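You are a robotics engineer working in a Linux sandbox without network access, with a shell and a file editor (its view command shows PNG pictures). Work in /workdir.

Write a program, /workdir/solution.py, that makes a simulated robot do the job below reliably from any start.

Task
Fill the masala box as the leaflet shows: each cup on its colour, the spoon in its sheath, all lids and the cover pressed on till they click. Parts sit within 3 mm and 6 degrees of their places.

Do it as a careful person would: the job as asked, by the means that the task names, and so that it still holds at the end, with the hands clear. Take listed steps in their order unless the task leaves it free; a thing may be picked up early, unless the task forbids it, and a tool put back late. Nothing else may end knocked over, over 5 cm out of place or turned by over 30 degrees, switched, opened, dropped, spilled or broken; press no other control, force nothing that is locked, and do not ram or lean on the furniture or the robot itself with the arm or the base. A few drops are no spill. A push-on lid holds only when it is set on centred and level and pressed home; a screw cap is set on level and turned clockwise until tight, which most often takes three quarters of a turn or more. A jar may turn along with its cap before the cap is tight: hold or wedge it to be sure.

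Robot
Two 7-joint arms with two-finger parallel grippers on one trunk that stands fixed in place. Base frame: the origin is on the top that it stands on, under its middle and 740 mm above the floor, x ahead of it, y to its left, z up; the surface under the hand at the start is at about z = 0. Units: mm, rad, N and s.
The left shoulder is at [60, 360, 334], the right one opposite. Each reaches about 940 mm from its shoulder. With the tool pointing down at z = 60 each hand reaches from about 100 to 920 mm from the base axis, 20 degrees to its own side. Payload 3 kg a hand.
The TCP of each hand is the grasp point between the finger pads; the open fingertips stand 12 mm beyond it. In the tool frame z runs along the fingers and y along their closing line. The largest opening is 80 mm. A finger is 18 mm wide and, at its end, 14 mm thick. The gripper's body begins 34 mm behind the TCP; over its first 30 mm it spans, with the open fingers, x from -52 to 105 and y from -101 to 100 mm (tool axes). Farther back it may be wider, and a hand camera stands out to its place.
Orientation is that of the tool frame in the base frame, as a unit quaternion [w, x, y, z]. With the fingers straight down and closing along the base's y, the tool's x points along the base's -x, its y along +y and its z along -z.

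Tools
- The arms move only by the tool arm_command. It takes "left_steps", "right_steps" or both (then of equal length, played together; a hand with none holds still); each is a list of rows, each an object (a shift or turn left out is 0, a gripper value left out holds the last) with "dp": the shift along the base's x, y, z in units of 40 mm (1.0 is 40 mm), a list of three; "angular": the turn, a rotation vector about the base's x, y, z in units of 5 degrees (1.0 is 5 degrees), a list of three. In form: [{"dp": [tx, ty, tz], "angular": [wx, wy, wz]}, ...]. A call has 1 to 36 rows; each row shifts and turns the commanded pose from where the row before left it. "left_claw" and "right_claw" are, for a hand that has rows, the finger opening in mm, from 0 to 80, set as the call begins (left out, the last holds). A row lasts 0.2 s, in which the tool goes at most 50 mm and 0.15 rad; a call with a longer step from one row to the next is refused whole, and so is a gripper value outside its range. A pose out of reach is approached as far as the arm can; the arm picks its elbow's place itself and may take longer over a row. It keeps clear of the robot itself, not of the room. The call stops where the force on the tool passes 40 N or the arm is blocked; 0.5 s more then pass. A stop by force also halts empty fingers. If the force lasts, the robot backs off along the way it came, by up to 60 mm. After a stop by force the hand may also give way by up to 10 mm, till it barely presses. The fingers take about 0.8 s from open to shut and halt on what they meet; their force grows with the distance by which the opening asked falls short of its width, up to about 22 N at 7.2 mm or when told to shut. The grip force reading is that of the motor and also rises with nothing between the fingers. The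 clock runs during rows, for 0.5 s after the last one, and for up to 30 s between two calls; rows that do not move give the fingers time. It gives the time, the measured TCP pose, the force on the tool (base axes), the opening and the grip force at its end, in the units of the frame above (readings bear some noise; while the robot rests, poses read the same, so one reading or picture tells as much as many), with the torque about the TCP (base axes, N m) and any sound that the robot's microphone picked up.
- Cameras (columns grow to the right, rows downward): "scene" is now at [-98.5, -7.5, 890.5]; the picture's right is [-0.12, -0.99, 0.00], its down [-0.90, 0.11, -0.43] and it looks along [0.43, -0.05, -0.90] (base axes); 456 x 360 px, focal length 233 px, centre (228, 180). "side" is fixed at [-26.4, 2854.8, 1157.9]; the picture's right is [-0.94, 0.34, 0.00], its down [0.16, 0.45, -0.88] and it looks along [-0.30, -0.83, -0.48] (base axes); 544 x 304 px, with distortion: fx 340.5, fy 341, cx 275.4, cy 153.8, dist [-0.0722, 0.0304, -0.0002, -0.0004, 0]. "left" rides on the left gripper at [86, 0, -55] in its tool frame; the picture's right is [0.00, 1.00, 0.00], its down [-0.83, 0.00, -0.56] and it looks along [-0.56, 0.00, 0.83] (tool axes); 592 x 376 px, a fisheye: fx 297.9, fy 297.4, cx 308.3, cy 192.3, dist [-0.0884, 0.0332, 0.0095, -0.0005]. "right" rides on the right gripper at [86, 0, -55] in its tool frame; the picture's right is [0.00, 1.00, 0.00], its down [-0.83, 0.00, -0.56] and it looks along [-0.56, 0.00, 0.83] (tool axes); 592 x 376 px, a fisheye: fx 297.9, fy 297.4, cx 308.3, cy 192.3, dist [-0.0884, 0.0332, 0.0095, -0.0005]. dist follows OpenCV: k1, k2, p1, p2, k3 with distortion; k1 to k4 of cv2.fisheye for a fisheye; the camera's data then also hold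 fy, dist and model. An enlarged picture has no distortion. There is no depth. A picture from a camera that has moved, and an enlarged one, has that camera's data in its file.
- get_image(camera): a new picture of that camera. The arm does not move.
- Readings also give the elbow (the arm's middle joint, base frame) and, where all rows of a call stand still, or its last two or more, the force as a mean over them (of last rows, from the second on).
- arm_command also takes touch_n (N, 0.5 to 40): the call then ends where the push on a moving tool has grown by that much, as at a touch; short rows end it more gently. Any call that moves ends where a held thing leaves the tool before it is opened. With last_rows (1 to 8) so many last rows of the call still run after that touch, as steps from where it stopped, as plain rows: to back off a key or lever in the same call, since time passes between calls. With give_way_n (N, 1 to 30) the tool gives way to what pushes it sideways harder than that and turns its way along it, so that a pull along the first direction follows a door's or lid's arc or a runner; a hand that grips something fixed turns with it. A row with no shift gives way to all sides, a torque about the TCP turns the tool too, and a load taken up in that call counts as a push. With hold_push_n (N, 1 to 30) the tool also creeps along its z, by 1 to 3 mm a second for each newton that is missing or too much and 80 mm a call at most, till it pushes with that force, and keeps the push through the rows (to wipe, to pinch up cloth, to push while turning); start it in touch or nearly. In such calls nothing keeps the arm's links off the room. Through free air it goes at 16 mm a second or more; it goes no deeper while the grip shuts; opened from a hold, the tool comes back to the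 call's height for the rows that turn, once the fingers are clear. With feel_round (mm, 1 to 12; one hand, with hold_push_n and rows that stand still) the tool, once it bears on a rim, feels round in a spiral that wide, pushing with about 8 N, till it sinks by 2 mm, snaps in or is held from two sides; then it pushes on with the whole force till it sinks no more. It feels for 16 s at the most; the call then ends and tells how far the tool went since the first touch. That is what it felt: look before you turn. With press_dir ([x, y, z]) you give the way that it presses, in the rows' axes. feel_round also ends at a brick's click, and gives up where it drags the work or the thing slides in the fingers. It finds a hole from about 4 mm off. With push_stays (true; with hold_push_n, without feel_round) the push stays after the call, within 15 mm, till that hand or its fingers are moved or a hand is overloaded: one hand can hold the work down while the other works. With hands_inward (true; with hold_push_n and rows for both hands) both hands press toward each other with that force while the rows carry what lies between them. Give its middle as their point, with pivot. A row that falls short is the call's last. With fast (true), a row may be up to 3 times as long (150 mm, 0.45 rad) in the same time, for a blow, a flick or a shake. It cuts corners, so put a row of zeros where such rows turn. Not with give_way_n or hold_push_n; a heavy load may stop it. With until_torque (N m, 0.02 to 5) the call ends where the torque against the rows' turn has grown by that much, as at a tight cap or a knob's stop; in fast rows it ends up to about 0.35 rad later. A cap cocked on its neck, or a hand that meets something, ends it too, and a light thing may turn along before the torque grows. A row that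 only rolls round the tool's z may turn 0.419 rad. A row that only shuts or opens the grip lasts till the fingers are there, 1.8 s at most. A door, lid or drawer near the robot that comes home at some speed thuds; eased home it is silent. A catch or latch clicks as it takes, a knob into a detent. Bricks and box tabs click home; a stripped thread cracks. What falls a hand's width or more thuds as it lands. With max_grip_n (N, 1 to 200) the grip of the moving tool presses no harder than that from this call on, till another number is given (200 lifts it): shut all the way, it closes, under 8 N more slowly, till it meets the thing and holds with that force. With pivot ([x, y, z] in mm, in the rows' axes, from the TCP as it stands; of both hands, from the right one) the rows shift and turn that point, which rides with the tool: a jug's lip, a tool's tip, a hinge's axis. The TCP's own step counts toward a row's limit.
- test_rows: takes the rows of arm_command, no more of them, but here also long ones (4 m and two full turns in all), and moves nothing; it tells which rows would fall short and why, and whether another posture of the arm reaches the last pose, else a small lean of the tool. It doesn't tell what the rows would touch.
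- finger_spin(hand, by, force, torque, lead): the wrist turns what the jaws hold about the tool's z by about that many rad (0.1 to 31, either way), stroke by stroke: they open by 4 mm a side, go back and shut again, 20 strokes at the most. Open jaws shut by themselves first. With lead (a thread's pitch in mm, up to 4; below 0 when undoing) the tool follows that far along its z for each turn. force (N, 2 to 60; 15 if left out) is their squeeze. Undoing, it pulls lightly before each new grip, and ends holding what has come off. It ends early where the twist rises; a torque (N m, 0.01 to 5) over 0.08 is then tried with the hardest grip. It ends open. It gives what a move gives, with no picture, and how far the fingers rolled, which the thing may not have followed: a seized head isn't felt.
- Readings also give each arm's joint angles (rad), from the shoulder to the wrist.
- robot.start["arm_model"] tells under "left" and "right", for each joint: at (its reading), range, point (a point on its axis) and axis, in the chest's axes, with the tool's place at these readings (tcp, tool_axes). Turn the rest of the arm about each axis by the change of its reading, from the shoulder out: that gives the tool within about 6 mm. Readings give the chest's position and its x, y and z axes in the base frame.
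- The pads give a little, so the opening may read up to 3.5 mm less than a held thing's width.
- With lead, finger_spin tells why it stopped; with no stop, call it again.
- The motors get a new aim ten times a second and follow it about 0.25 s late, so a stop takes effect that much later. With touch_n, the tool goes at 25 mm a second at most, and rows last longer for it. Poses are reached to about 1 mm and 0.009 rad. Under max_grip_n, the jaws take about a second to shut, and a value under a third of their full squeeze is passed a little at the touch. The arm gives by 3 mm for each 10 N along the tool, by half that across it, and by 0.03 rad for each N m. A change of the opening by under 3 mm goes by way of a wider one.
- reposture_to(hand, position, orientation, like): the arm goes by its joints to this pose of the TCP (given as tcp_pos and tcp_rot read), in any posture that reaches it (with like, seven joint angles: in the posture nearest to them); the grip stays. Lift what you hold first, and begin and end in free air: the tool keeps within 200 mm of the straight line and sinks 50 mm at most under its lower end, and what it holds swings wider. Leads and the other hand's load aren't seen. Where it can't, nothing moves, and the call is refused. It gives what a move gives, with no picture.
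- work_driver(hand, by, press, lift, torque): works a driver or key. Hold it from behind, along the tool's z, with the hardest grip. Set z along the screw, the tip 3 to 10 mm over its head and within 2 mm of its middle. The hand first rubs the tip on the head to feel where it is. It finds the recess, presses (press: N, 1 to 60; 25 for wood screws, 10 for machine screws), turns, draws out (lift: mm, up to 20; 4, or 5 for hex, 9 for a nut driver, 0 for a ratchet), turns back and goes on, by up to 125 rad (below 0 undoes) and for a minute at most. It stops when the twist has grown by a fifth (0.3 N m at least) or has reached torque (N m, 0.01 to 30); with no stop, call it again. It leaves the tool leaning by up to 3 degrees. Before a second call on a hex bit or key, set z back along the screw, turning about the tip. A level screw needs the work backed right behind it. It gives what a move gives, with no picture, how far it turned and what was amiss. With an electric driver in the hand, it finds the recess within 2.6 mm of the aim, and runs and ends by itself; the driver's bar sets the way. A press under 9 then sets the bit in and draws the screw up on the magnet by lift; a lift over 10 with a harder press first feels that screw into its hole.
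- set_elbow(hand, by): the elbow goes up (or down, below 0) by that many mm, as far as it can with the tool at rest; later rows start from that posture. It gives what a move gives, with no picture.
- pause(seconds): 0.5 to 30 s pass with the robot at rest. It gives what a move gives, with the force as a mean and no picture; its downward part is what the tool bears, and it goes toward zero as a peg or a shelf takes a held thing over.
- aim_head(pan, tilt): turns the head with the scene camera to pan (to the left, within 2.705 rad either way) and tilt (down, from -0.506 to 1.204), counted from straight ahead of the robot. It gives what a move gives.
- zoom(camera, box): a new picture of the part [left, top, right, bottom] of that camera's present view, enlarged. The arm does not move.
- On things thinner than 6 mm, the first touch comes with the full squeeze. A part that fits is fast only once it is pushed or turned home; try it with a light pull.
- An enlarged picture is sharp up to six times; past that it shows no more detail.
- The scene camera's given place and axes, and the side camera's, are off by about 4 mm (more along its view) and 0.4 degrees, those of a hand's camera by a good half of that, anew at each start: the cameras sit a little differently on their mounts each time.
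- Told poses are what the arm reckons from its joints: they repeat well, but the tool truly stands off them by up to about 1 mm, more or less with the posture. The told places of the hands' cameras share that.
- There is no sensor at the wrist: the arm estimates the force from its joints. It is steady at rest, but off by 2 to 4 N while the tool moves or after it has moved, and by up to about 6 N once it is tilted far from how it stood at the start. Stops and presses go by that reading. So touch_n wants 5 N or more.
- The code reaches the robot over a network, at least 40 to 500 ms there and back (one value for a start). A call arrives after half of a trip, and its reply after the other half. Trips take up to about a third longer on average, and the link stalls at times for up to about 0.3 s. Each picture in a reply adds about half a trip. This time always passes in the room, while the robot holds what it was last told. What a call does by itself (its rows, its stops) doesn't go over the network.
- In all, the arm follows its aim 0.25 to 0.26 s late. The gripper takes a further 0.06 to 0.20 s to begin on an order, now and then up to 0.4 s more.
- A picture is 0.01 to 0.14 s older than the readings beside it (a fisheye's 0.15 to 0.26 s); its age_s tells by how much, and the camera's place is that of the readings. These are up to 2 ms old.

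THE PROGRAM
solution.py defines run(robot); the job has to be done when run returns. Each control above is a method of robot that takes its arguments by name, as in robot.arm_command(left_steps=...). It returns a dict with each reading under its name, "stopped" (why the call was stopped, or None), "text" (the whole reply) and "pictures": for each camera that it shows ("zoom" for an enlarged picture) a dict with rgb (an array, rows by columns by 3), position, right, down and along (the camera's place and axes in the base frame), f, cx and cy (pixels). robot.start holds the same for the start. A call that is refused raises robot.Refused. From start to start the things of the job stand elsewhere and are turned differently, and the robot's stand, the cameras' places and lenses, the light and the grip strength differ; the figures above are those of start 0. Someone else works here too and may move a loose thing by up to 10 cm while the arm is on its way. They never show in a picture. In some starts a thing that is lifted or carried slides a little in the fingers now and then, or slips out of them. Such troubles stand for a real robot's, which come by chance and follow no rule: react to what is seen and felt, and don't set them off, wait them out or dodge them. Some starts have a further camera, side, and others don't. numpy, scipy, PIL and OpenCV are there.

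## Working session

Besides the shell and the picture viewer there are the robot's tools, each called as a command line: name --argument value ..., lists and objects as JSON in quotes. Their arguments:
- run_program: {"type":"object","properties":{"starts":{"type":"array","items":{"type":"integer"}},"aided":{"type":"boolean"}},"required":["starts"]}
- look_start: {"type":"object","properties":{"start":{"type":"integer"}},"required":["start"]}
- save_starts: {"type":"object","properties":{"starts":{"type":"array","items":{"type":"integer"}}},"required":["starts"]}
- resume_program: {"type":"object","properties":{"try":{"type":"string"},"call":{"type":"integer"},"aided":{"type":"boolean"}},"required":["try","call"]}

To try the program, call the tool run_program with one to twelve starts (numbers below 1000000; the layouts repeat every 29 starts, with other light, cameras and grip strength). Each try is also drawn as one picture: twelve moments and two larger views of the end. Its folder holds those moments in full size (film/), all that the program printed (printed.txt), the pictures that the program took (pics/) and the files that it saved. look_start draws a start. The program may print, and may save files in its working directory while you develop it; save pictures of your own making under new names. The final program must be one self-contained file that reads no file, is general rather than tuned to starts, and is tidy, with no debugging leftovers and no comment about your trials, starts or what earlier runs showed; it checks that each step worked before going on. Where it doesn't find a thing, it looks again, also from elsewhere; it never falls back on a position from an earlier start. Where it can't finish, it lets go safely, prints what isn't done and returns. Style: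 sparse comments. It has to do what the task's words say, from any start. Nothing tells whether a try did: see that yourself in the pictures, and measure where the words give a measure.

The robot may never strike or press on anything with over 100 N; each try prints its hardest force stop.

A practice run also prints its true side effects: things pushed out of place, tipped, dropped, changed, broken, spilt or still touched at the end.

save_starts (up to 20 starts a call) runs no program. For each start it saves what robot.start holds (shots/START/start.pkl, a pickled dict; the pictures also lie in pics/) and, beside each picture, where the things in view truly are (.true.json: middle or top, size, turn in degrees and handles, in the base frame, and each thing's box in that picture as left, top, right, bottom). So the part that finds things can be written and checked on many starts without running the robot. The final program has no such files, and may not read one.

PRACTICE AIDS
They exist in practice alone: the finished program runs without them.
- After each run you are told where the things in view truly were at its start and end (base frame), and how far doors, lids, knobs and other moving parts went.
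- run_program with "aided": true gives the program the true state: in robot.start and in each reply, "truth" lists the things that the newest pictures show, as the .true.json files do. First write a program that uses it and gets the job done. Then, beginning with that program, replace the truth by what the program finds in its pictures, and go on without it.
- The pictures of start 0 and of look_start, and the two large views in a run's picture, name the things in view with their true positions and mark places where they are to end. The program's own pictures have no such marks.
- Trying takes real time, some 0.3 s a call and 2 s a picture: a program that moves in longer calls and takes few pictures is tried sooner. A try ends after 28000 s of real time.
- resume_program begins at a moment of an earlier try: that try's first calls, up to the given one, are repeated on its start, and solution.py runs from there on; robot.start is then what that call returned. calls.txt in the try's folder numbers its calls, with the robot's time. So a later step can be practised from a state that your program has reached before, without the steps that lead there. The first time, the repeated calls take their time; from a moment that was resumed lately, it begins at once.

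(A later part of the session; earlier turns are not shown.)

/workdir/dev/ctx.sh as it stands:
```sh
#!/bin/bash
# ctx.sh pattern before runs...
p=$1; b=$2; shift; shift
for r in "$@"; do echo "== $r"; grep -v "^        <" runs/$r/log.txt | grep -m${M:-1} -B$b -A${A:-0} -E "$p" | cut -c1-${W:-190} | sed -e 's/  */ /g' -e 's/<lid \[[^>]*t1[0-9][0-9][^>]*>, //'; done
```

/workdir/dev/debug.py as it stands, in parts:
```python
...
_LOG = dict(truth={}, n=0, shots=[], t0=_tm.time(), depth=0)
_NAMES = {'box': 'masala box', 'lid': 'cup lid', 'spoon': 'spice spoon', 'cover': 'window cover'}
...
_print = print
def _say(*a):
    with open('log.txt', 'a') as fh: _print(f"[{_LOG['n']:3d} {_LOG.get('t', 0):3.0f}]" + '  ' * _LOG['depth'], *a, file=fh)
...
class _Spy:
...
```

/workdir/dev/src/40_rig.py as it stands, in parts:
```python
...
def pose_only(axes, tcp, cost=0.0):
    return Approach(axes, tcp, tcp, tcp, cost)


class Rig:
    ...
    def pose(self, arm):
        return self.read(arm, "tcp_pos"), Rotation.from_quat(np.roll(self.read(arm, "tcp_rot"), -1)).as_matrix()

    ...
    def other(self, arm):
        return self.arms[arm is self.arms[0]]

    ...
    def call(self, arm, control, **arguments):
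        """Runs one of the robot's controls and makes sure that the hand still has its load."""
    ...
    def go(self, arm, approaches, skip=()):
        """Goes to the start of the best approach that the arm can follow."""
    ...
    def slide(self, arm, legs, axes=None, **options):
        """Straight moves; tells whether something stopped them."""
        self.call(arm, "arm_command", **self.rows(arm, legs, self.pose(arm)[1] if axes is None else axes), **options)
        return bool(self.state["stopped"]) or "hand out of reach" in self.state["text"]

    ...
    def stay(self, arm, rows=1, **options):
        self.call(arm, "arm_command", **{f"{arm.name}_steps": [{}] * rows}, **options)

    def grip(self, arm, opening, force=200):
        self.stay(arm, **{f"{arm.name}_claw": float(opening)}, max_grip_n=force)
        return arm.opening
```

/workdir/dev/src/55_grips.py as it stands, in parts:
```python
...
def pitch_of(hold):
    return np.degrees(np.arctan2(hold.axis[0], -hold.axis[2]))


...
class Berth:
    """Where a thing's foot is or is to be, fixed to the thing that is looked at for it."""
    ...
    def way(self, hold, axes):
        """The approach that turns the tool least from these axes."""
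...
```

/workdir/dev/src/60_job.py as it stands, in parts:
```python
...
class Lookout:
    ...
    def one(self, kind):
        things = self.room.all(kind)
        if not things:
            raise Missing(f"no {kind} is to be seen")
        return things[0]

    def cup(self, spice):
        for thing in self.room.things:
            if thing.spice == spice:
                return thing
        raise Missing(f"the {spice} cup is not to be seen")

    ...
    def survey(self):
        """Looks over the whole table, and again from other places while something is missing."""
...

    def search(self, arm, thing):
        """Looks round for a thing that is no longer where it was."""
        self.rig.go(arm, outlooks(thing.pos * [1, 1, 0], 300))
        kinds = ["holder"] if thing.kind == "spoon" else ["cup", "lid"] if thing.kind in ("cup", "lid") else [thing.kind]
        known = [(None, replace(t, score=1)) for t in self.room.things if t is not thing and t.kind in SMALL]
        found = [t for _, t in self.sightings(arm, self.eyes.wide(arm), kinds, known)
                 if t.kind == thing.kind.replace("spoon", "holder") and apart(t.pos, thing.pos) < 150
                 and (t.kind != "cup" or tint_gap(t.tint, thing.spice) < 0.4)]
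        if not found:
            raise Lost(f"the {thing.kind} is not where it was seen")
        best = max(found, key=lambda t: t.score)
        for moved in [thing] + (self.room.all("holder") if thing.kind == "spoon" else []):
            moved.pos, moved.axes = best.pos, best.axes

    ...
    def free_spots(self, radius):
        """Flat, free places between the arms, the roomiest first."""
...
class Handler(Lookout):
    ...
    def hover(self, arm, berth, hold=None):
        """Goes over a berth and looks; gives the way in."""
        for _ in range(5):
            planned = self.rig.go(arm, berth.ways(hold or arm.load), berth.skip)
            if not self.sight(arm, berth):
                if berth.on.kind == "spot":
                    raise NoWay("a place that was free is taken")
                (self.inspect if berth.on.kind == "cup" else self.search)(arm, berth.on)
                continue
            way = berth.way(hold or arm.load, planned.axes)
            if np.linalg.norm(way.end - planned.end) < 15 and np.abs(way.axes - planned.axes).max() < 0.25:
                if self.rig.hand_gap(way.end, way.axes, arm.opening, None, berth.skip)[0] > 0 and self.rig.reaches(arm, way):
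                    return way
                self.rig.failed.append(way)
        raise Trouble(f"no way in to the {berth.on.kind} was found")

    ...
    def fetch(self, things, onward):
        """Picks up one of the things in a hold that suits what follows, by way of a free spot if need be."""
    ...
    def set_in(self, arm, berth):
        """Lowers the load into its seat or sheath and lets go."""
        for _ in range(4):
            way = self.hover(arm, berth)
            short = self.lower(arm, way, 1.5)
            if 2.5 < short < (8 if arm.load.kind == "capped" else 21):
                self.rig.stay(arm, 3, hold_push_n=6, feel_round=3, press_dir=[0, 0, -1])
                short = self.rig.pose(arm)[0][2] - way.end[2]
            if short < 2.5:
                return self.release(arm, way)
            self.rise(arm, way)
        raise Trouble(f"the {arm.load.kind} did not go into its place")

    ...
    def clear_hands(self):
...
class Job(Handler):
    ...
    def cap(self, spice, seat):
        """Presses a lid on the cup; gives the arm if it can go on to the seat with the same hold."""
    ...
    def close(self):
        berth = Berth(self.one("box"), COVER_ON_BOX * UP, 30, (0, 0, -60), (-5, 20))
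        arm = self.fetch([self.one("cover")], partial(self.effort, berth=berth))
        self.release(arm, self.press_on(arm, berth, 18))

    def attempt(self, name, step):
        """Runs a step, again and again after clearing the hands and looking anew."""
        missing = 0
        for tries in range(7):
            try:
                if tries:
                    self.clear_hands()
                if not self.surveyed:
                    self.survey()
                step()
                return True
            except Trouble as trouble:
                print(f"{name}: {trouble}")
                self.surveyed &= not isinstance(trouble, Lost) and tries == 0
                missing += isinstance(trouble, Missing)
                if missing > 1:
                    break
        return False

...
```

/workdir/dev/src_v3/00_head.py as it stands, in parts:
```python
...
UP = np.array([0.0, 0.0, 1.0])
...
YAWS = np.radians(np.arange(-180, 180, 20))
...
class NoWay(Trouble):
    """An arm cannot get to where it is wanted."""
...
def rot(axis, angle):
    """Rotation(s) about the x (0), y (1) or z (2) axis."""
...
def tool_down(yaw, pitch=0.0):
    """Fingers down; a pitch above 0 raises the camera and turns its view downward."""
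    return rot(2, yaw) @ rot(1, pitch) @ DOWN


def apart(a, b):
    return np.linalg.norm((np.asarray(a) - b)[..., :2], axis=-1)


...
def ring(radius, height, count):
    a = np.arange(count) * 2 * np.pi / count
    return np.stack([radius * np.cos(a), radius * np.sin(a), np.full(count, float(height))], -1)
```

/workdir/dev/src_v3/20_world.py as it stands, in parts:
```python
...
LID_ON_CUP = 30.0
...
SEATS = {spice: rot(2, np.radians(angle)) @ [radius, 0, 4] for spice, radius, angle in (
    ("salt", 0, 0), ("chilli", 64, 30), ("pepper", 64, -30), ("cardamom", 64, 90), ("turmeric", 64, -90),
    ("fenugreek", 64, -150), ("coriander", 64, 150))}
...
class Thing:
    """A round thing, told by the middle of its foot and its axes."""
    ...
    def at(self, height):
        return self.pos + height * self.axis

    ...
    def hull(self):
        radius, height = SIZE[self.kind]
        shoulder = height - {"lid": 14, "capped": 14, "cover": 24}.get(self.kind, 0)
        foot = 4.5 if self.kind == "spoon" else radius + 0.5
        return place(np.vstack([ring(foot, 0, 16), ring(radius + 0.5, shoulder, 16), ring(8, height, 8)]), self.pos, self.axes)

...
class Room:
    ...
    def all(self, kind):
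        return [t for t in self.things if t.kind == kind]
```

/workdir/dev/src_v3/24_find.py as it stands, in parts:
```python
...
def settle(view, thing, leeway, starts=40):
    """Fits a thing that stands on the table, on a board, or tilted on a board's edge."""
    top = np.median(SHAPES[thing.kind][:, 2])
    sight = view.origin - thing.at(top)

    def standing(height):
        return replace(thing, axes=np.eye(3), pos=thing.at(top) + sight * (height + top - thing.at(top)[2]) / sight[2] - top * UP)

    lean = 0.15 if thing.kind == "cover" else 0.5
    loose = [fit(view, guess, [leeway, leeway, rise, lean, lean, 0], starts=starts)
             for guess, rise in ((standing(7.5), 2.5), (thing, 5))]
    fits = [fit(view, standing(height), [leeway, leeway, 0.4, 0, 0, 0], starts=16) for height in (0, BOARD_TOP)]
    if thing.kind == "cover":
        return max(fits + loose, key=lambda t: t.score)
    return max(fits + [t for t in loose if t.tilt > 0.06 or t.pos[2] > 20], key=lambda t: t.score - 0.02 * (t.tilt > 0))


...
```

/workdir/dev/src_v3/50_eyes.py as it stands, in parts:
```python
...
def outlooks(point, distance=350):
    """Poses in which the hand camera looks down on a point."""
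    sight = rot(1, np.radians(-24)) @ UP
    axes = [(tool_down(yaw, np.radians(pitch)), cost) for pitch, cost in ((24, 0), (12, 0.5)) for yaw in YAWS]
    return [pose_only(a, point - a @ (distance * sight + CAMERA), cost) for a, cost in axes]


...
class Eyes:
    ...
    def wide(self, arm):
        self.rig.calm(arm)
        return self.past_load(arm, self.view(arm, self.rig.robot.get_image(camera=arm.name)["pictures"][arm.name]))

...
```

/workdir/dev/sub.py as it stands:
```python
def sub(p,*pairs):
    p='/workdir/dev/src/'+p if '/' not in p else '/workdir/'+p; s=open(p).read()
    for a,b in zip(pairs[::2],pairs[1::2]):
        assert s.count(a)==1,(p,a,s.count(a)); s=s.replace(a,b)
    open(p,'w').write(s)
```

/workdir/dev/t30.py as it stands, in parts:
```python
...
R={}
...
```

```bash
cd /workdir; grep -c feel_round runs/019*/log.txt | tr '\n' ' '; W=330 A=1 M=2 dev/ctx.sh feel_round 4 019_start295 019_start26 | sed -e "s/'max_grip_n[^}]*//" 
```

```text
runs/019_start20/log.txt:1 runs/019_start26/log.txt:3 runs/019_start292/log.txt:0 runs/019_start293/log.txt:1 runs/019_start294/log.txt:1 runs/019_start295/log.txt:3 runs/019_start296/log.txt:1 runs/019_start302/log.txt:0 runs/019_start307/log.txt:2 runs/019_start314/log.txt:2 runs/019_start317/log.txt:1 runs/019_start318/log.txt:1 == 019_start295
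[153 192] measure_load -> None [ 0.9 0.2 52.8] ax [-0. -0.2] s0.56 err [1. 0.3 1.5] tilt 0
[153 192] measure -> <box [ 410.8 -165.9 -0.3] t0.0 y-5.2 s0.65> err [ 2.8 0.1 -0.3] tilt 0 yaw -5.0
[156 199] ! arm_command stopped in row 21 (left hand): TOUCH; the comm []
[156 199] lower -> 6.4 way [ 411. -166.7 56.5] lean 0 yaw -75 off [-0.1 -0.5 6.4] F [-0.5 -0.2 -0.8]
[157 216] ! {'hold_push_n': 6, 'feel_round': 3, 'press_dir': [0, 0, -1]} ['the left tool went since the first touch: [-3.5, -0.2, -4.5]'] [[407.0, -167.7, 58.0]]
[158 218] grip -> 22.5 
--
[223 311] measure_load -> None [-20.8 0.5 59.6] ax [20.3 -0.6] s0.65 err [ 2.5 -1.5 1.7] tilt 0
[223 311] measure -> <box [ 407.9 -166.8 0.2] t0.0 y-10.0 s0.87> err [0.9 1.2 0.2] tilt 0 yaw -10.0
[226 318] ! arm_command stopped in row 22 (left hand): TOUCH; the comm []
[226 318] lower -> 4.6 way [ 458.3 -208.9 67.3] lean 21 yaw -40 off [ 1.2 -1.6 4.6] F [0.1 1.1 0.8]
[227 335] ! {'hold_push_n': 6, 'feel_round': 3, 'press_dir': [0, 0, -1]} ['the left tool went since the first touch: [0.4, -0.5, -3.9]'] [[459.4, -210.5, 68.2]]
[228 336] grip -> 23.2 
== 019_start26
[153 236] measure_load -> None [ 1.5 0.7 53.1] ax [ 0. -0.5] s0.51 err [-0.7 0.1 0.3] tilt 0
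[153 236] measure -> <box [ 402. -165.2 -0.1] t0.0 y-5.5 s0.67> err [-1. -1.2 -0.1] tilt 0 yaw -6.0
[156 243] ! arm_command stopped in row 21 (left hand): TOUCH; the comm []
[156 243] lower -> 4.7 way [ 403.5 -165.6 57. ] lean 0 yaw -5 off [0.2 0.2 4.7] F [-0.9 1.2 0.3]
[157 261] ! {'hold_push_n': 6, 'feel_round': 3, 'press_dir': [0, 0, -1]} ['the left tool went since the first touch: [3.0, 1.5, 0.0]'] [[406.8, -163.9, 57.9]]
[158 264] grip -> 22.9 
--
[212 355] measure_load -> None [ 0.1 -0.6 52.9] ax [-0.2 0.3] s0.59 err [ 0.4 -0.4 1.5] tilt 0
[212 355] measure -> <box [ 405. -164. -0.] t0.0 y-9.3 s0.91> err [ 1. 0. -0.] tilt 0 yaw -9.0
[215 362] ! arm_command stopped in row 21 (right hand): TOUCH; the com []
[215 362] lower -> 4.9 way [ 464.7 -141.2 56.9] lean 0 yaw 20 off [0.8 0.6 4.9] F [ 0.1 -1.5 2.5]
[216 380] ! {'hold_push_n': 6, 'feel_round': 3, 'press_dir': [0, 0, -1]} ['the right tool went since the first touch: [0.7, -2.6, 0.0]'] [[465.8, -143.4, 58.1]]
[217 382] grip -> 22.9 
```

```bash
cd /workdir; python - <<'P'
import sys; sys.path.insert(0,'dev')
from sub import sub
sub('24_find.py',
'''[t for t in loose if t.tilt > 0.06 or t.pos[2] > 20]''','''[t for t in loose if 0.06 < t.tilt < 0.6]''')
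sub('60_job.py',
'''            if 2.5 < short < (8 if arm.load.kind == "capped" else 21):
                self.rig.stay(arm, 3, hold_push_n=6, feel_round=3, press_dir=[0, 0, -1])
                short = self.rig.pose(arm)[0][2] - way.end[2]
''','''            for options in ({}, {"feel_round": 3}):
                if 2.5 < short < (8 if arm.load.kind == "capped" else 21):
                    self.rig.stay(arm, 6, hold_push_n=6, press_dir=[0, 0, -1], **options)
                    short = self.rig.pose(arm)[0][2] - way.end[2]
''',
'''                    raise NoWay("a place that was free is taken")
''','''                    raise NoWay("a place that was free is taken")
                self.rig.failed.append(planned)
''',
'''        self.rig.go(arm, outlooks(thing.pos * [1, 1, 0], 300))
        kinds''','''        arm = self.look_down(thing.pos, arm)
        kinds''',
'''    def search(self, arm, thing):''','''    def look_down(self, point, arm):
        """Brings this arm's camera over a point, or else the other's; gives the arm."""
        for last in (False, True):
            try:
                self.rig.go(arm, outlooks(point * [1, 1, 0], 300))
                return arm
            except NoWay:
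                if last:
                    raise
                arm = self.rig.other(arm)

    def search(self, arm, thing):''',
'for tries in range(7):','for tries in range(10):')
P
cat > dev/drops.py <<'P'
def run(robot):
    import pickle
    robot = _Spy(robot); job = Job(robot); rig = job.rig; R = np.random.default_rng(int(abs(robot.start['left_tcp_pos'][0]) * 100 + abs(robot.start['right_tcp_pos'][1]) * 77)); out = []
    def known(name): return [u for u in _LOG['last'] if u['name'] == name]
    def drop(arm, where, pitch, tag):
        load = arm.load; now = np.radians(pitch_of(load))
        if tag in ('cup',): rig.slide(arm, [(rig.pose(arm)[0] + where, 20)])
        else: rig.go(arm, [pose_only(tool_down(yaw, now + np.radians(pitch)), where) for yaw in YAWS])
        p = rig.pose(arm)[0]; arm.load = None; rig.grip(arm, 50); rig.call(arm, 'pause', seconds=3); _say('DROP', load.kind, tag, p)
        rig.grip(arm, 26); rig.slide(arm, [(p + 40 * UP, 20)])
        arm = job.look_down(p, arm); job.eyes.wide(arm); n0 = _LOG['n']
        name = _NAMES.get(load.kind, f'{load.spice} cup')
        c = [u for u in known(name) if load.kind != 'lid' or not any(apart(np.array(u['centre']), np.array(v['centre'])) < 8 for v in _LOG['last'] if v['name'].endswith(' cup') and abs(u['centre'][2] - v['centre'][2] - 23.5) < 1.5)
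             and not any(apart(np.array(u['centre']), t.at(12)) < 12 for t in job.room.all('lid')) and not any(apart(np.array(u['centre']), np.array(o['true']['centre'])) < 32 for o in out if o['true'] and o['kind'] != 'spoon')]
        true = min(c, key=lambda u: apart(np.array(u['centre']), p)) if c else None
        rec = dict(kind=load.kind, tag=tag, true=true, wide=n0, at=p, zooms=[]); out.append(rec); _say('TRUE', true and (true['centre'], true['tilt']))
        if true:
            c = np.array(true['centre'], float); big = 130 if load.kind == 'cover' else 55; box = job.one('box')
            try:
                if apart(c, p) > 120: arm = job.look_down(c, arm); job.eyes.wide(arm); rec['wide'] = _LOG['n']
                job.eyes.close(arm, c + R.uniform(-10, 10, 3) * [1, 1, 0] + ring(big, 0, 8)); rec['zooms'].append(_LOG['n'])
                if apart(c, box.pos) < 110: job.eyes.close(arm, box.hull()); rec['box'] = _LOG['n']
                rig.go(arm, [pose_only(tool_down(yaw), c + (110 + 30 * (load.kind == 'cover')) * UP) for yaw in R.choice(YAWS, 5)])
                job.eyes.close(arm, c + ring(big * 0.7, 0, 8)); rec['zooms'].append(_LOG['n'])
            except Trouble as e: _say('no look', e)
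            if load.kind != 'cover' and apart(c, box.pos) > 110: job.room.things.append(Thing('holder' if load.kind == 'spoon' else 'cup', c - 15 * UP, spice='x'))
        pickle.dump(out, open('drops.pkl', 'wb'))
    def spot():
        s = list(islice(job.free_spots(45), 5)); return s[R.integers(len(s))].pos
    def capped(spice):
        seat = Berth(job.one('box'), SEATS[spice], 82, (-28, 0, -25), (-20, 35))
        return job.cap(spice, seat) or job.fetch([job.cup(spice)], partial(job.effort, berth=seat))
    def near_box(r, z): return job.one('box').pos + rot(2, R.uniform(0, 7))[:, 0] * r + z * UP
    def s_spoon(): drop(job.fetch([job.one('spoon')], lambda a, h: 0), spot() + 140 * UP, R.uniform(0, 10), 'table'); job.stowed = True
    def s_table(sp): drop(capped(sp), spot() + 140 * UP, R.uniform(45, 85), 'table')
    def s_box(sp): drop(capped(sp), near_box(R.uniform(10, 105), 150), 0, 'box')
    def s_flip(sp): drop(job.fetch(job.room.all('lid'), lambda a, h: 0), spot() + 130 * UP, R.uniform(85, 105), 'table')
    def s_lidbox(sp): drop(job.fetch(job.room.all('lid'), lambda a, h: 0), near_box(R.uniform(10, 105), 130), 0, 'box')
    def s_cup(sp):
        b = Berth(job.cup(sp), LID_ON_CUP * UP, back=(-8, 0, -70), pitches=(-5, 55))
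        arm = job.fetch(job.room.all('lid'), partial(job.effort, berth=b)); job.hover(arm, b); drop(arm, np.r_[R.uniform(-16, 16, 2), -R.uniform(0, 50)], 0, 'cup')
    def s_cover(): drop(job.fetch([job.one('cover')], lambda a, h: 0), near_box(R.uniform(0, 170), 150), 0, 'box')
    k = R.integers(0, 6); names = list(SEATS)
    steps = [job.prepare, s_spoon if R.random() < 0.45 else job.stow_spoon] + [partial(job.fill, s) for s in names[:k]]
    rest = [s_box if R.random() < 0.75 else s_lidbox] + list(R.permutation([s_table, s_flip, s_cup])) + [s_table, s_flip, s_cup]
    steps += [partial(f, s) for f, s in zip(rest, names[k:])] + [s_cover]
    job.survey()
    for step in steps:
        try: step()
        except Trouble as e:
            _say('PRINT', e)
            try: job.clear_hands()
            except Trouble: break
    _print(len(out))
P
dev/build.sh debug dev/drops.py; rm -rf runs/01[26]_*/pics runs/018*
```

```text
1803 lines
```

run_program --starts '[401,402,403,404,405,406,407,408,409,410,411,412]' --aided true

```text
start 401: the program ran to its end; ended at 684 s after 383 calls; force stops 0; side effects: none; picture: runs/020_start401/film.png
truly, at the start (base frame, mm): masala box middle [419.0, -226.0, 33.0], turned 81.0 degrees; salt cup middle [465.0, 45.0, 31.0], turned 117.0 degrees; turmeric cup middle [288.0, -3.0, 31.0], turned -7.0 degrees; pepper cup middle [580.0, 64.0, 19.0], turned -22.0 degrees; chilli cup middle [385.0, 246.0, 19.0], turned 139.0 degrees; cardamom cup middle [264.0, 214.0, 26.0], turned 148.0 degrees; coriander cup middle [490.0, 223.0, 25.0], turned -79.0 degrees; fenugreek cup middle [199.0, 50.0, 25.0], turned 123.0 degrees; spice spoon middle [252.0, -55.0, 41.0], turned -90.0 degrees; cup lid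 middle [583.0, 149.0, 12.0], turned 22.0 degrees; cup lid middle [329.0, 77.0, 24.0], turned -90.0 degrees; cup lid middle [165.0, -121.0, 12.0], turned 81.0 degrees; cup lid middle [192.0, -231.0, 12.0], turned -7.0 degrees; cup lid middle [479.0, -391.0, 21.0], turned 104.0 degrees; cup lid middle [250.0, -339.0, 12.0], turned 35.0 degrees; cup lid middle [232.0, -699.0, 19.0], turned 144.0 degrees
truly, at the end (base frame, mm): masala box middle [419.0, -229.0, 33.0], turned 77.0 degrees; salt cup middle [420.0, -229.0, 23.0], turned 59.0 degrees; turmeric cup middle [288.0, -3.0, 31.0], turned -7.0 degrees; pepper cup middle [373.0, -185.0, 23.0], turned -26.0 degrees; chilli cup middle [359.0, -247.0, 23.0], turned 147.0 degrees; cardamom cup middle [405.0, -292.0, 23.0], turned -77.0 degrees; coriander cup middle [490.0, 223.0, 25.0], turned -79.0 degrees; fenugreek cup middle [390.0, 43.0, 40.0], turned -122.0 degrees; spice spoon middle [336.0, -210.0, 33.0], turned 76.0 degrees; cup lid middle [420.0, -229.0, 46.0], turned -83.0 degrees; cup lid middle [359.0, -247.0, 46.0], turned -123.0 degrees; cup lid middle [373.0, -185.0, 46.0], turned 76.0 degrees; cup lid middle [414.0, 43.0, 42.0], turned -84.0 degrees; cup lid middle [295.0, 132.0, 24.0], turned -96.0 degrees; cup lid middle [498.0, -201.0, 33.0], turned 105.0 degrees; cup lid middle [405.0, -292.0, 46.0], turned -139.0 degrees
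3

start 402: the program ran to its end; ended at 492 s after 334 calls; force stops 0; side effects: none; picture: runs/020_start402/film.png
truly, at the start (base frame, mm): masala box middle [394.0, -231.0, 33.0], turned -97.0 degrees; salt cup middle [459.0, 50.0, 31.0], turned -158.0 degrees; turmeric cup middle [163.0, 8.0, 19.0], turned 69.0 degrees; pepper cup middle [419.0, -43.0, 31.0], turned 1.0 degrees; chilli cup middle [526.0, 180.0, 31.0], turned 122.0 degrees; cardamom cup middle [572.0, 25.0, 19.0], turned 112.0 degrees; coriander cup middle [325.0, -43.0, 31.0], turned -140.0 degrees; fenugreek cup middle [284.0, 74.0, 31.0], turned 9.0 degrees; spice spoon middle [252.0, -55.0, 41.0], turned -90.0 degrees; cup lid middle [429.0, 247.0, 12.0], turned 159.0 degrees; cup lid middle [332.0, 233.0, 12.0], turned -76.0 degrees; cup lid middle [184.0, 179.0, 12.0], turned 92.0 degrees; cup lid middle [215.0, -134.0, 12.0], turned -39.0 degrees; cup lid middle [179.0, -292.0, 12.0], turned -158.0 degrees; cup lid middle [252.0, -402.0, 24.0], turned -47.0 degrees; cup lid middle [169.0, -652.0, 12.0], turned 50.0 degrees
truly, at the end (base frame, mm): masala box middle [394.0, -231.0, 33.0], turned -97.0 degrees; salt cup middle [394.0, -231.0, 23.0], turned -166.0 degrees; turmeric cup middle [459.0, 87.0, 40.0], turned -125.0 degrees; pepper cup middle [419.0, -43.0, 31.0], turned 1.0 degrees; chilli cup middle [454.0, -206.0, 23.0], turned 45.0 degrees; cardamom cup middle [572.0, 25.0, 19.0], turned 112.0 degrees; coriander cup middle [325.0, -43.0, 31.0], turned -140.0 degrees; fenugreek cup middle [284.0, 74.0, 31.0], turned 9.0 degrees; spice spoon middle [479.0, -243.0, 33.0], turned -97.0 degrees; cup lid middle [454.0, -206.0, 46.0], turned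 72.0 degrees; cup lid middle [338.0, -156.0, 78.0], turned -67.0 degrees; cup lid middle [437.0, 95.0, 42.0], turned -110.0 degrees; cup lid middle [394.0, -231.0, 46.0], turned -7.0 degrees; cup lid middle [179.0, -292.0, 12.0], turned -158.0 degrees; cup lid middle [285.0, -462.0, 24.0], turned -41.0 degrees; cup lid middle [357.0, -20.0, 42.0], turned 134.0 degrees
4

start 403: the program ran to its end; ended at 509 s after 356 calls; force stops 0; side effects: none; picture: runs/020_start403/film.png
truly, at the start (base frame, mm): masala box middle [403.0, -165.0, 33.0], turned -96.0 degrees; salt cup middle [487.0, 21.0, 31.0], turned 142.0 degrees; turmeric cup middle [571.0, 169.0, 19.0], turned -178.0 degrees; pepper cup middle [418.0, 181.0, 31.0], turned 129.0 degrees; chilli cup middle [161.0, 227.0, 19.0], turned 7.0 degrees; cardamom cup middle [419.0, 340.0, 19.0], turned 57.0 degrees; coriander cup middle [333.0, 243.0, 31.0], turned -105.0 degrees; fenugreek cup middle [166.0, 154.0, 19.0], turned 169.0 degrees; cup lid middle [267.0, 354.0, 12.0], turned -42.0 degrees; cup lid middle [216.0, -55.0, 12.0], turned 20.0 degrees; cup lid middle [571.0, 292.0, 12.0], turned 21.0 degrees; cup lid middle [176.0, 35.0, 12.0], turned -174.0 degrees; cup lid middle [207.0, -343.0, 21.0], turned -94.0 degrees; window cover middle [418.0, -445.0, 30.0], turned -90.0 degrees; masala leaflet middle [642.0, -145.0, 133.0], turned -90.0 degrees; spice board middle [372.0, 155.0, 16.0], turned -90.0 degrees
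truly, at the end (base frame, mm): masala box middle [403.0, -165.0, 33.0], turned -96.0 degrees; salt cup middle [403.0, -166.0, 23.0], turned 147.0 degrees; turmeric cup middle [571.0, 169.0, 19.0], turned -178.0 degrees; pepper cup middle [159.0, -159.0, 28.0], turned 76.0 degrees; chilli cup middle [161.0, 227.0, 19.0], turned 7.0 degrees; cardamom cup middle [418.0, 340.0, 19.0], turned 56.0 degrees; coriander cup middle [333.0, 243.0, 31.0], turned -105.0 degrees; fenugreek cup middle [253.0, 187.0, 31.0], turned -71.0 degrees; spice spoon middle [377.0, 97.0, 16.0], turned -39.0 degrees; cup lid middle [468.0, 314.0, 20.0], turned -60.0 degrees; cup lid middle [392.0, -233.0, 17.0], turned -46.0 degrees; cup lid middle [403.0, -166.0, 46.0], turned 25.0 degrees; cup lid middle [181.0, -166.0, 30.0], turned -116.0 degrees; cup lid middle [428.0, 219.0, 24.0], turned 16.0 degrees; cup lid middle [253.0, 187.0, 54.0], turned 67.0 degrees; cup lid middle [314.0, 326.0, 12.0], turned -169.0 degrees
8

start 404: the program ran to its end; ended at 586 s after 430 calls; force stops 0; side effects: none; picture: runs/020_start404/film.png
truly, at the start (base frame, mm): masala box middle [326.0, -191.0, 33.0], turned -93.0 degrees; salt cup middle [354.0, 64.0, 31.0], turned -4.0 degrees; turmeric cup middle [113.0, 42.0, 19.0], turned 68.0 degrees; pepper cup middle [269.0, 267.0, 26.0], turned -74.0 degrees; chilli cup middle [522.0, 113.0, 19.0], turned 12.0 degrees; cardamom cup middle [262.0, 5.0, 31.0], turned 53.0 degrees; coriander cup middle [120.0, 152.0, 19.0], turned -102.0 degrees; fenugreek cup middle [131.0, -117.0, 19.0], turned -32.0 degrees; cup lid middle [357.0, 287.0, 12.0], turned -20.0 degrees; cup lid middle [508.0, 253.0, 12.0], turned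 -6.0 degrees; cup lid middle [181.0, 232.0, 23.0], turned -9.0 degrees; cup lid middle [275.0, 111.0, 24.0], turned -3.0 degrees; cup lid middle [147.0, -254.0, 12.0], turned -49.0 degrees; cup lid middle [383.0, -389.0, 24.0], turned 101.0 degrees; window cover middle [366.0, -589.0, 30.0], turned 165.0 degrees; masala leaflet middle [592.0, -195.0, 133.0], turned -90.0 degrees
truly, at the end (base frame, mm): masala box middle [326.0, -191.0, 33.0], turned -93.0 degrees; salt cup middle [327.0, -191.0, 23.0], turned 2.0 degrees; turmeric cup middle [276.0, -161.0, 32.0], turned 81.0 degrees; pepper cup middle [379.0, -227.0, 23.0], turned -67.0 degrees; chilli cup middle [383.0, -163.0, 23.0], turned 68.0 degrees; cardamom cup middle [330.0, -128.0, 23.0], turned 10.0 degrees; coriander cup middle [120.0, 152.0, 19.0], turned -102.0 degrees; fenugreek cup middle [131.0, -117.0, 19.0], turned -32.0 degrees; spice spoon middle [411.0, -196.0, 33.0], turned -93.0 degrees; cup lid middle [330.0, -128.0, 46.0], turned -92.0 degrees; cup lid middle [327.0, -191.0, 46.0], turned 21.0 degrees; cup lid middle [253.0, -157.0, 34.0], turned 79.0 degrees; cup lid middle [379.0, -227.0, 46.0], turned -66.0 degrees; cup lid middle [147.0, -254.0, 12.0], turned -49.0 degrees; cup lid middle [136.0, 186.0, 30.0], turned -24.0 degrees; cup lid middle [383.0, -163.0, 46.0], turned -154.0 degrees
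2

start 405: the program ran to its end; ended at 496 s after 343 calls; force stops 0; side effects: none; picture: runs/020_start405/film.png
truly, at the start (base frame, mm): masala box middle [372.0, -145.0, 33.0], turned -90.0 degrees; salt cup middle [487.0, 55.0, 31.0], turned -90.0 degrees; turmeric cup middle [327.0, 20.0, 31.0], turned 169.0 degrees; pepper cup middle [467.0, 338.0, 19.0], turned 115.0 degrees; chilli cup middle [363.0, 111.0, 31.0], turned -104.0 degrees; cardamom cup middle [410.0, -8.0, 26.0], turned -71.0 degrees; coriander cup middle [312.0, 349.0, 19.0], turned -143.0 degrees; fenugreek cup middle [582.0, 176.0, 19.0], turned 17.0 degrees; cup lid middle [161.0, 225.0, 12.0], turned -72.0 degrees; cup lid middle [185.0, 42.0, 12.0], turned -87.0 degrees; cup lid middle [221.0, 333.0, 12.0], turned 16.0 degrees; cup lid middle [270.0, 133.0, 24.0], turned 46.0 degrees; cup lid middle [205.0, -310.0, 22.0], turned -153.0 degrees; cup lid middle [204.0, -214.0, 12.0], turned -169.0 degrees; window cover middle [416.0, -420.0, 30.0], turned -88.0 degrees; masala leaflet middle [642.0, -145.0, 133.0], turned -90.0 degrees
truly, at the end (base frame, mm): masala box middle [372.0, -145.0, 33.0], turned -90.0 degrees; salt cup middle [376.0, -193.0, 30.0], turned -120.0 degrees; turmeric cup middle [303.0, 125.0, 40.0], turned 115.0 degrees; pepper cup middle [467.0, 338.0, 19.0], turned 115.0 degrees; chilli cup middle [388.0, 217.0, 45.0], turned 40.0 degrees; cardamom cup middle [410.0, -8.0, 25.0], turned -71.0 degrees; coriander cup middle [312.0, 349.0, 19.0], turned -143.0 degrees; fenugreek cup middle [582.0, 176.0, 19.0], turned 17.0 degrees; spice spoon middle [457.0, -145.0, 33.0], turned -90.0 degrees; cup lid middle [173.0,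 139.0, 12.0], turned -28.0 degrees; cup lid middle [376.0, -193.0, 53.0], turned -96.0 degrees; cup lid middle [358.0, 315.0, 20.0], turned 18.0 degrees; cup lid middle [395.0, 207.0, 25.0], turned -103.0 degrees; cup lid middle [205.0, -310.0, 22.0], turned -153.0 degrees; cup lid middle [324.0, 136.0, 42.0], turned 116.0 degrees; cup lid middle [440.0, 313.0, 37.0], turned 122.0 degrees
7

start 406: the program ran to its end; ended at 616 s after 442 calls; force stops 0; side effects: none; picture: runs/020_start406/film.png
truly, at the start (base frame, mm): masala box middle [401.0, -46.0, 33.0], turned -82.0 degrees; salt cup middle [408.0, 157.0, 31.0], turned 142.0 degrees; turmeric cup middle [322.0, 117.0, 31.0], turned -161.0 degrees; pepper cup middle [571.0, 282.0, 19.0], turned 77.0 degrees; chilli cup middle [408.0, 255.0, 31.0], turned -90.0 degrees; cardamom cup middle [431.0, 441.0, 19.0], turned -64.0 degrees; coriander cup middle [547.0, 368.0, 25.0], turned 149.0 degrees; fenugreek cup middle [322.0, 205.0, 31.0], turned 83.0 degrees; spice spoon middle [252.0, 145.0, 41.0], turned -90.0 degrees; cup lid middle [303.0, 391.0, 24.0], turned 31.0 degrees; cup lid middle [190.0, 155.0, 18.0], turned 155.0 degrees; cup lid middle [223.0, 56.0, 12.0], turned -164.0 degrees; cup lid middle [208.0, 300.0, 22.0], turned 88.0 degrees; cup lid middle [207.0, -427.0, 21.0], turned -1.0 degrees; cup lid middle [255.0, -530.0, 12.0], turned -88.0 degrees; cup lid middle [166.0, -251.0, 12.0], turned 110.0 degrees
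truly, at the end (base frame, mm): masala box middle [401.0, -46.0, 33.0], turned -82.0 degrees; salt cup middle [401.0, -46.0, 23.0], turned 179.0 degrees; turmeric cup middle [132.0, -178.0, 19.0], turned 179.0 degrees; pepper cup middle [460.0, -70.0, 23.0], turned 85.0 degrees; chilli cup middle [452.0, -6.0, 23.0], turned -113.0 degrees; cardamom cup middle [431.0, 441.0, 19.0], turned -64.0 degrees; coriander cup middle [547.0, 368.0, 25.0], turned 149.0 degrees; fenugreek cup middle [322.0, 205.0, 31.0], turned 83.0 degrees; spice spoon middle [485.0, -35.0, 33.0], turned -83.0 degrees; cup lid middle [460.0, -70.0, 46.0], turned 7.0 degrees; cup lid middle [452.0, -6.0, 46.0], turned 73.0 degrees; cup lid middle [401.0, -46.0, 46.0], turned -167.0 degrees; cup lid middle [542.0, 405.0, 32.0], turned -155.0 degrees; cup lid middle [132.0, -178.0, 42.0], turned 48.0 degrees; cup lid middle [255.0, -530.0, 12.0], turned -88.0 degrees; cup lid middle [387.0, 8.0, 17.0], turned 169.0 degrees
4

start 407: the program ran to its end; ended at 659 s after 334 calls; force stops 0; side effects: none; picture: runs/020_start407/film.png
truly, at the start (base frame, mm): masala box middle [399.0, -150.0, 33.0], turned -101.0 degrees; salt cup middle [578.0, 185.0, 19.0], turned 142.0 degrees; turmeric cup middle [186.0, -54.0, 19.0], turned -1.0 degrees; pepper cup middle [363.0, 130.0, 31.0], turned 171.0 degrees; chilli cup middle [195.0, 23.0, 25.0], turned 81.0 degrees; cardamom cup middle [480.0, 286.0, 31.0], turned 14.0 degrees; coriander cup middle [173.0, 248.0, 19.0], turned 31.0 degrees; fenugreek cup middle [336.0, 35.0, 31.0], turned 171.0 degrees; cup lid middle [466.0, 188.0, 24.0], turned -159.0 degrees; cup lid middle [369.0, 349.0, 12.0], turned 55.0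 degrees; cup lid middle [332.0, 258.0, 24.0], turned -172.0 degrees; cup lid middle [218.0, 140.0, 24.0], turned -173.0 degrees; cup lid middle [221.0, -309.0, 20.0], turned -14.0 degrees; cup lid middle [241.0, -538.0, 24.0], turned 149.0 degrees; window cover middle [449.0, -546.0, 29.0], turned 54.0 degrees; masala leaflet middle [642.0, -145.0, 133.0], turned -90.0 degrees
truly, at the end (base frame, mm): masala box middle [399.0, -149.0, 33.0], turned -106.0 degrees; salt cup middle [398.0, -149.0, 23.0], turned 137.0 degrees; turmeric cup middle [397.0, 444.0, 19.0], turned -102.0 degrees; pepper cup middle [363.0, 130.0, 31.0], turned 171.0 degrees; chilli cup middle [195.0, 23.0, 25.0], turned 81.0 degrees; cardamom cup middle [435.0, 224.0, 31.0], turned 10.0 degrees; coriander cup middle [173.0, 248.0, 19.0], turned 31.0 degrees; fenugreek cup middle [237.0, -84.0, 33.0], turned -37.0 degrees; spice spoon middle [252.0, 44.0, 41.0], turned -91.0 degrees; cup lid middle [398.0, -149.0, 46.0], turned -175.0 degrees; cup lid middle [374.0, 170.0, 42.0], turned 124.0 degrees; cup lid middle [214.0, -169.0, 12.0], turned -15.0 degrees; cup lid middle [293.0, 335.0, 13.0], turned -42.0 degrees; cup lid middle [247.0, -77.0, 13.0], turned 166.0 degrees; cup lid middle [452.0, 60.0, 24.0], turned 76.0 degrees; cup lid middle [397.0, 444.0, 42.0], turned 129.0 degrees
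5

start 408: the program ran to its end; ended at 592 s after 358 calls; force stops 0; side effects: none; picture: runs/020_start408/film.png
truly, at the start (base frame, mm): masala box middle [363.0, -271.0, 33.0], turned -91.0 degrees; salt cup middle [172.0, 83.0, 19.0], turned 131.0 degrees; turmeric cup middle [345.0, -81.0, 31.0], turned 165.0 degrees; pepper cup middle [355.0, 249.0, 19.0], turned 70.0 degrees; chilli cup middle [230.0, 248.0, 19.0], turned 70.0 degrees; cardamom cup middle [509.0, 76.0, 31.0], turned 138.0 degrees; coriander cup middle [465.0, 219.0, 25.0], turned 173.0 degrees; fenugreek cup middle [324.0, 101.0, 31.0], turned -180.0 degrees; spice spoon middle [252.0, -55.0, 41.0], turned -90.0 degrees; cup lid middle [180.0, -42.0, 12.0], turned 65.0 degrees; cup lid middle [198.0, -173.0, 12.0], turned 163.0 degrees; cup lid middle [252.0, 155.0, 24.0], turned -90.0 degrees; cup lid middle [454.0, -20.0, 24.0], turned 8.0 degrees; cup lid middle [264.0, -499.0, 24.0], turned 99.0 degrees; cup lid middle [205.0, -291.0, 12.0], turned 158.0 degrees; cup lid middle [205.0, -637.0, 21.0], turned -26.0 degrees
truly, at the end (base frame, mm): masala box middle [364.0, -271.0, 33.0], turned -91.0 degrees; salt cup middle [364.0, -271.0, 23.0], turned -161.0 degrees; turmeric cup middle [345.0, -81.0, 31.0], turned 165.0 degrees; pepper cup middle [419.0, -304.0, 23.0], turned -131.0 degrees; chilli cup middle [420.0, -241.0, 23.0], turned 178.0 degrees; cardamom cup middle [365.0, -208.0, 23.0], turned -104.0 degrees; coriander cup middle [249.0, -213.0, 28.0], turned -142.0 degrees; fenugreek cup middle [324.0, 101.0, 31.0], turned -180.0 degrees; spice spoon middle [448.0, -273.0, 33.0], turned -91.0 degrees; cup lid middle [419.0, -304.0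, 46.0], turned -76.0 degrees; cup lid middle [365.0, -208.0, 46.0], turned -29.0 degrees; cup lid middle [420.0, -241.0, 46.0], turned -61.0 degrees; cup lid middle [364.0, -271.0, 46.0], turned 6.0 degrees; cup lid middle [232.0, -198.0, 30.0], turned -155.0 degrees; cup lid middle [205.0, -291.0, 12.0], turned 158.0 degrees; cup lid middle [305.0, -230.0, 17.0], turned 44.0 degrees
3

start 409: the program ran to its end; ended at 525 s after 361 calls; force stops 0; side effects: none; picture: runs/020_start409/film.png
truly, at the start (base frame, mm): masala box middle [349.0, -155.0, 33.0], turned -171.0 degrees; salt cup middle [387.0, 74.0, 31.0], turned 81.0 degrees; turmeric cup middle [160.0, -97.0, 19.0], turned -3.0 degrees; pepper cup middle [312.0, 320.0, 25.0], turned 24.0 degrees; chilli cup middle [441.0, 155.0, 31.0], turned -94.0 degrees; cardamom cup middle [546.0, 176.0, 25.0], turned 85.0 degrees; coriander cup middle [472.0, 270.0, 31.0], turned -35.0 degrees; fenugreek cup middle [560.0, 264.0, 19.0], turned -8.0 degrees; spice spoon middle [252.0, 45.0, 41.0], turned -90.0 degrees; cup lid middle [176.0, 37.0, 12.0], turned 159.0 degrees; cup lid middle [153.0, 233.0, 12.0], turned 175.0 degrees; cup lid middle [221.0, 345.0, 12.0], turned 52.0 degrees; cup lid middle [245.0, 204.0, 24.0], turned 84.0 degrees; cup lid middle [152.0, -261.0, 12.0], turned 176.0 degrees; cup lid middle [295.0, -616.0, 18.0], turned -83.0 degrees; window cover middle [464.0, -507.0, 30.0], turned 169.0 degrees
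truly, at the end (base frame, mm): masala box middle [349.0, -155.0, 33.0], turned -171.0 degrees; salt cup middle [349.0, -155.0, 23.0], turned 50.0 degrees; turmeric cup middle [160.0, -97.0, 19.0], turned -3.0 degrees; pepper cup middle [325.0, -215.0, 23.0], turned 84.0 degrees; chilli cup middle [388.0, -205.0, 23.0], turned -15.0 degrees; cardamom cup middle [413.0, -145.0, 23.0], turned -77.0 degrees; coriander cup middle [472.0, 270.0, 31.0], turned -35.0 degrees; fenugreek cup middle [560.0, 264.0, 19.0], turned -8.0 degrees; spice spoon middle [315.0, -342.0, 16.0], turned -43.0 degrees; cup lid middle [349.0, -155.0, 46.0], turned 138.0 degrees; cup lid middle [294.0, -161.0, 17.0], turned 174.0 degrees; cup lid middle [517.0, 216.0, 24.0], turned 38.0 degrees; cup lid middle [325.0, -215.0, 46.0], turned 103.0 degrees; cup lid middle [152.0, -261.0, 12.0], turned 176.0 degrees; cup lid middle [413.0, -145.0, 46.0], turned 97.0 degrees; cup lid middle [388.0, -205.0, 46.0], turned 56.0 degrees
4

start 410: the program ran to its end; ended at 661 s after 391 calls; force stops 0; side effects: none; picture: runs/020_start410/film.png
truly, at the start (base frame, mm): masala box middle [397.0, -188.0, 33.0], turned -90.0 degrees; salt cup middle [431.0, 44.0, 31.0], turned 59.0 degrees; turmeric cup middle [343.0, -1.0, 27.0], turned -77.0 degrees; pepper cup middle [407.0, 283.0, 31.0], turned -60.0 degrees; chilli cup middle [195.0, 118.0, 25.0], turned 55.0 degrees; cardamom cup middle [438.0, 152.0, 31.0], turned 114.0 degrees; coriander cup middle [292.0, 262.0, 31.0], turned 175.0 degrees; fenugreek cup middle [563.0, 249.0, 19.0], turned 70.0 degrees; spice spoon middle [252.0, 45.0, 41.0], turned -90.0 degrees; cup lid middle [203.0, -72.0, 12.0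], turned -159.0 degrees; cup lid middle [285.0, 115.0, 24.0], turned -3.0 degrees; cup lid middle [208.0, 235.0, 22.0], turned -59.0 degrees; cup lid middle [260.0, 352.0, 12.0], turned 131.0 degrees; cup lid middle [401.0, -363.0, 24.0], turned -42.0 degrees; cup lid middle [156.0, -259.0, 12.0], turned -97.0 degrees; cup lid middle [208.0, -577.0, 24.0], turned 113.0 degrees
truly, at the end (base frame, mm): masala box middle [397.0, -188.0, 33.0], turned -90.0 degrees; salt cup middle [397.0, -189.0, 23.0], turned 78.0 degrees; turmeric cup middle [343.0, -1.0, 27.0], turned -77.0 degrees; pepper cup middle [407.0, 283.0, 31.0], turned -60.0 degrees; chilli cup middle [346.0, -161.0, 32.0], turned 49.0 degrees; cardamom cup middle [438.0, 152.0, 31.0], turned 114.0 degrees; coriander cup middle [292.0, 262.0, 31.0], turned 175.0 degrees; fenugreek cup middle [116.0, -130.0, 28.0], turned -172.0 degrees; spice spoon middle [481.0, -189.0, 33.0], turned -90.0 degrees; cup lid middle [245.0, -61.0, 12.0], turned -169.0 degrees; cup lid middle [326.0, -148.0, 34.0], turned -121.0 degrees; cup lid middle [309.0, 135.0, 24.0], turned 43.0 degrees; cup lid middle [112.0, -107.0, 31.0], turned 5.0 degrees; cup lid middle [397.0, -189.0, 46.0], turned 8.0 degrees; cup lid middle [156.0, -259.0, 12.0], turned -97.0 degrees; cup lid middle [495.0, 229.0, 24.0], turned 94.0 degrees
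4

start 411: the program ran to its end; ended at 549 s after 377 calls; force stops 0; side effects: none; picture: runs/020_start411/film.png
truly, at the start (base frame, mm): masala box middle [407.0, -167.0, 33.0], turned -95.0 degrees; salt cup middle [556.0, 155.0, 19.0], turned 91.0 degrees; turmeric cup middle [205.0, -158.0, 19.0], turned 2.0 degrees; pepper cup middle [483.0, 111.0, 31.0], turned -99.0 degrees; chilli cup middle [253.0, 215.0, 31.0], turned 74.0 degrees; cardamom cup middle [443.0, 341.0, 19.0], turned 20.0 degrees; coriander cup middle [289.0, 346.0, 19.0], turned -53.0 degrees; fenugreek cup middle [358.0, 132.0, 31.0], turned -115.0 degrees; spice spoon middle [252.0, 45.0, 41.0], turned -90.0 degrees; cup lid middle [398.0, 243.0, 24.0], turned -146.0 degrees; cup lid middle [166.0, 184.0, 12.0], turned 97.0 degrees; cup lid middle [180.0, -49.0, 12.0], turned 21.0 degrees; cup lid middle [506.0, 242.0, 24.0], turned -18.0 degrees; cup lid middle [183.0, -245.0, 12.0], turned 136.0 degrees; cup lid middle [305.0, -607.0, 20.0], turned -32.0 degrees; window cover middle [418.0, -445.0, 30.0], turned -90.0 degrees
truly, at the end (base frame, mm): masala box middle [407.0, -166.0, 33.0], turned -95.0 degrees; salt cup middle [406.0, -166.0, 23.0], turned 84.0 degrees; turmeric cup middle [205.0, -158.0, 19.0], turned 2.0 degrees; pepper cup middle [455.0, -208.0, 34.0], turned 124.0 degrees; chilli cup middle [466.0, -139.0, 23.0], turned 88.0 degrees; cardamom cup middle [443.0, 341.0, 19.0], turned 20.0 degrees; coriander cup middle [441.0, 195.0, 40.0], turned -85.0 degrees; fenugreek cup middle [318.0, 80.0, 31.0], turned -176.0 degrees; spice spoon middle [491.0, -175.0, 33.0], turned -77.0 degrees; cup lid middle [466.0, -139.0,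 46.0], turned 178.0 degrees; cup lid middle [201.0, 220.0, 13.0], turned -19.0 degrees; cup lid middle [433.0, -209.0, 41.0], turned -77.0 degrees; cup lid middle [406.0, -166.0, 46.0], turned -45.0 degrees; cup lid middle [465.0, 195.0, 42.0], turned 96.0 degrees; cup lid middle [318.0, 80.0, 54.0], turned -55.0 degrees; cup lid middle [352.0, 342.0, 12.0], turned -38.0 degrees
6

start 412: the program ran to its end; ended at 525 s after 374 calls; force stops 0; side effects: none; picture: runs/020_start412/film.png
truly, at the start (base frame, mm): masala box middle [372.0, -245.0, 33.0], turned -90.0 degrees; salt cup middle [582.0, 38.0, 19.0], turned -112.0 degrees; turmeric cup middle [425.0, 248.0, 19.0], turned 13.0 degrees; pepper cup middle [494.0, -87.0, 31.0], turned -3.0 degrees; chilli cup middle [366.0, 122.0, 31.0], turned -179.0 degrees; cardamom cup middle [545.0, 153.0, 25.0], turned -6.0 degrees; coriander cup middle [329.0, 218.0, 25.0], turned 96.0 degrees; fenugreek cup middle [220.0, -245.0, 19.0], turned -55.0 degrees; spice spoon middle [252.0, -55.0, 41.0], turned -90.0 degrees; cup lid middle [174.0, -61.0, 12.0], turned 29.0 degrees; cup lid middle [388.0, -78.0, 24.0], turned 4.0 degrees; cup lid middle [246.0, 197.0, 24.0], turned 25.0 degrees; cup lid middle [402.0, 35.0, 24.0], turned 31.0 degrees; cup lid middle [239.0, -403.0, 22.0], turned -37.0 degrees; cup lid middle [238.0, -580.0, 24.0], turned 27.0 degrees; cup lid middle [173.0, -678.0, 12.0], turned 102.0 degrees
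truly, at the end (base frame, mm): masala box middle [372.0, -245.0, 33.0], turned -90.0 degrees; salt cup middle [372.0, -245.0, 23.0], turned -109.0 degrees; turmeric cup middle [425.0, 248.0, 19.0], turned 13.0 degrees; pepper cup middle [428.0, -278.0, 23.0], turned -163.0 degrees; chilli cup middle [427.0, -213.0, 23.0], turned 42.0 degrees; cardamom cup middle [373.0, -181.0, 23.0], turned -125.0 degrees; coriander cup middle [323.0, 40.0, 40.0], turned 49.0 degrees; fenugreek cup middle [220.0, -245.0, 19.0], turned -55.0 degrees; spice spoon middle [457.0, -245.0, 33.0], turned -90.0 degrees; cup lid middle [428.0, -278.0, 46.0], turned -111.0 degrees; cup lid middle [372.0, -245.0, 46.0], turned 46.0 degrees; cup lid middle [373.0, -181.0, 46.0], turned -135.0 degrees; cup lid middle [427.0, -213.0, 46.0], turned -128.0 degrees; cup lid middle [340.0, 24.0, 42.0], turned -130.0 degrees; cup lid middle [266.0, -180.0, 31.0], turned -173.0 degrees; cup lid middle [379.0, -231.0, 61.0], turned 171.0 degrees
4
```

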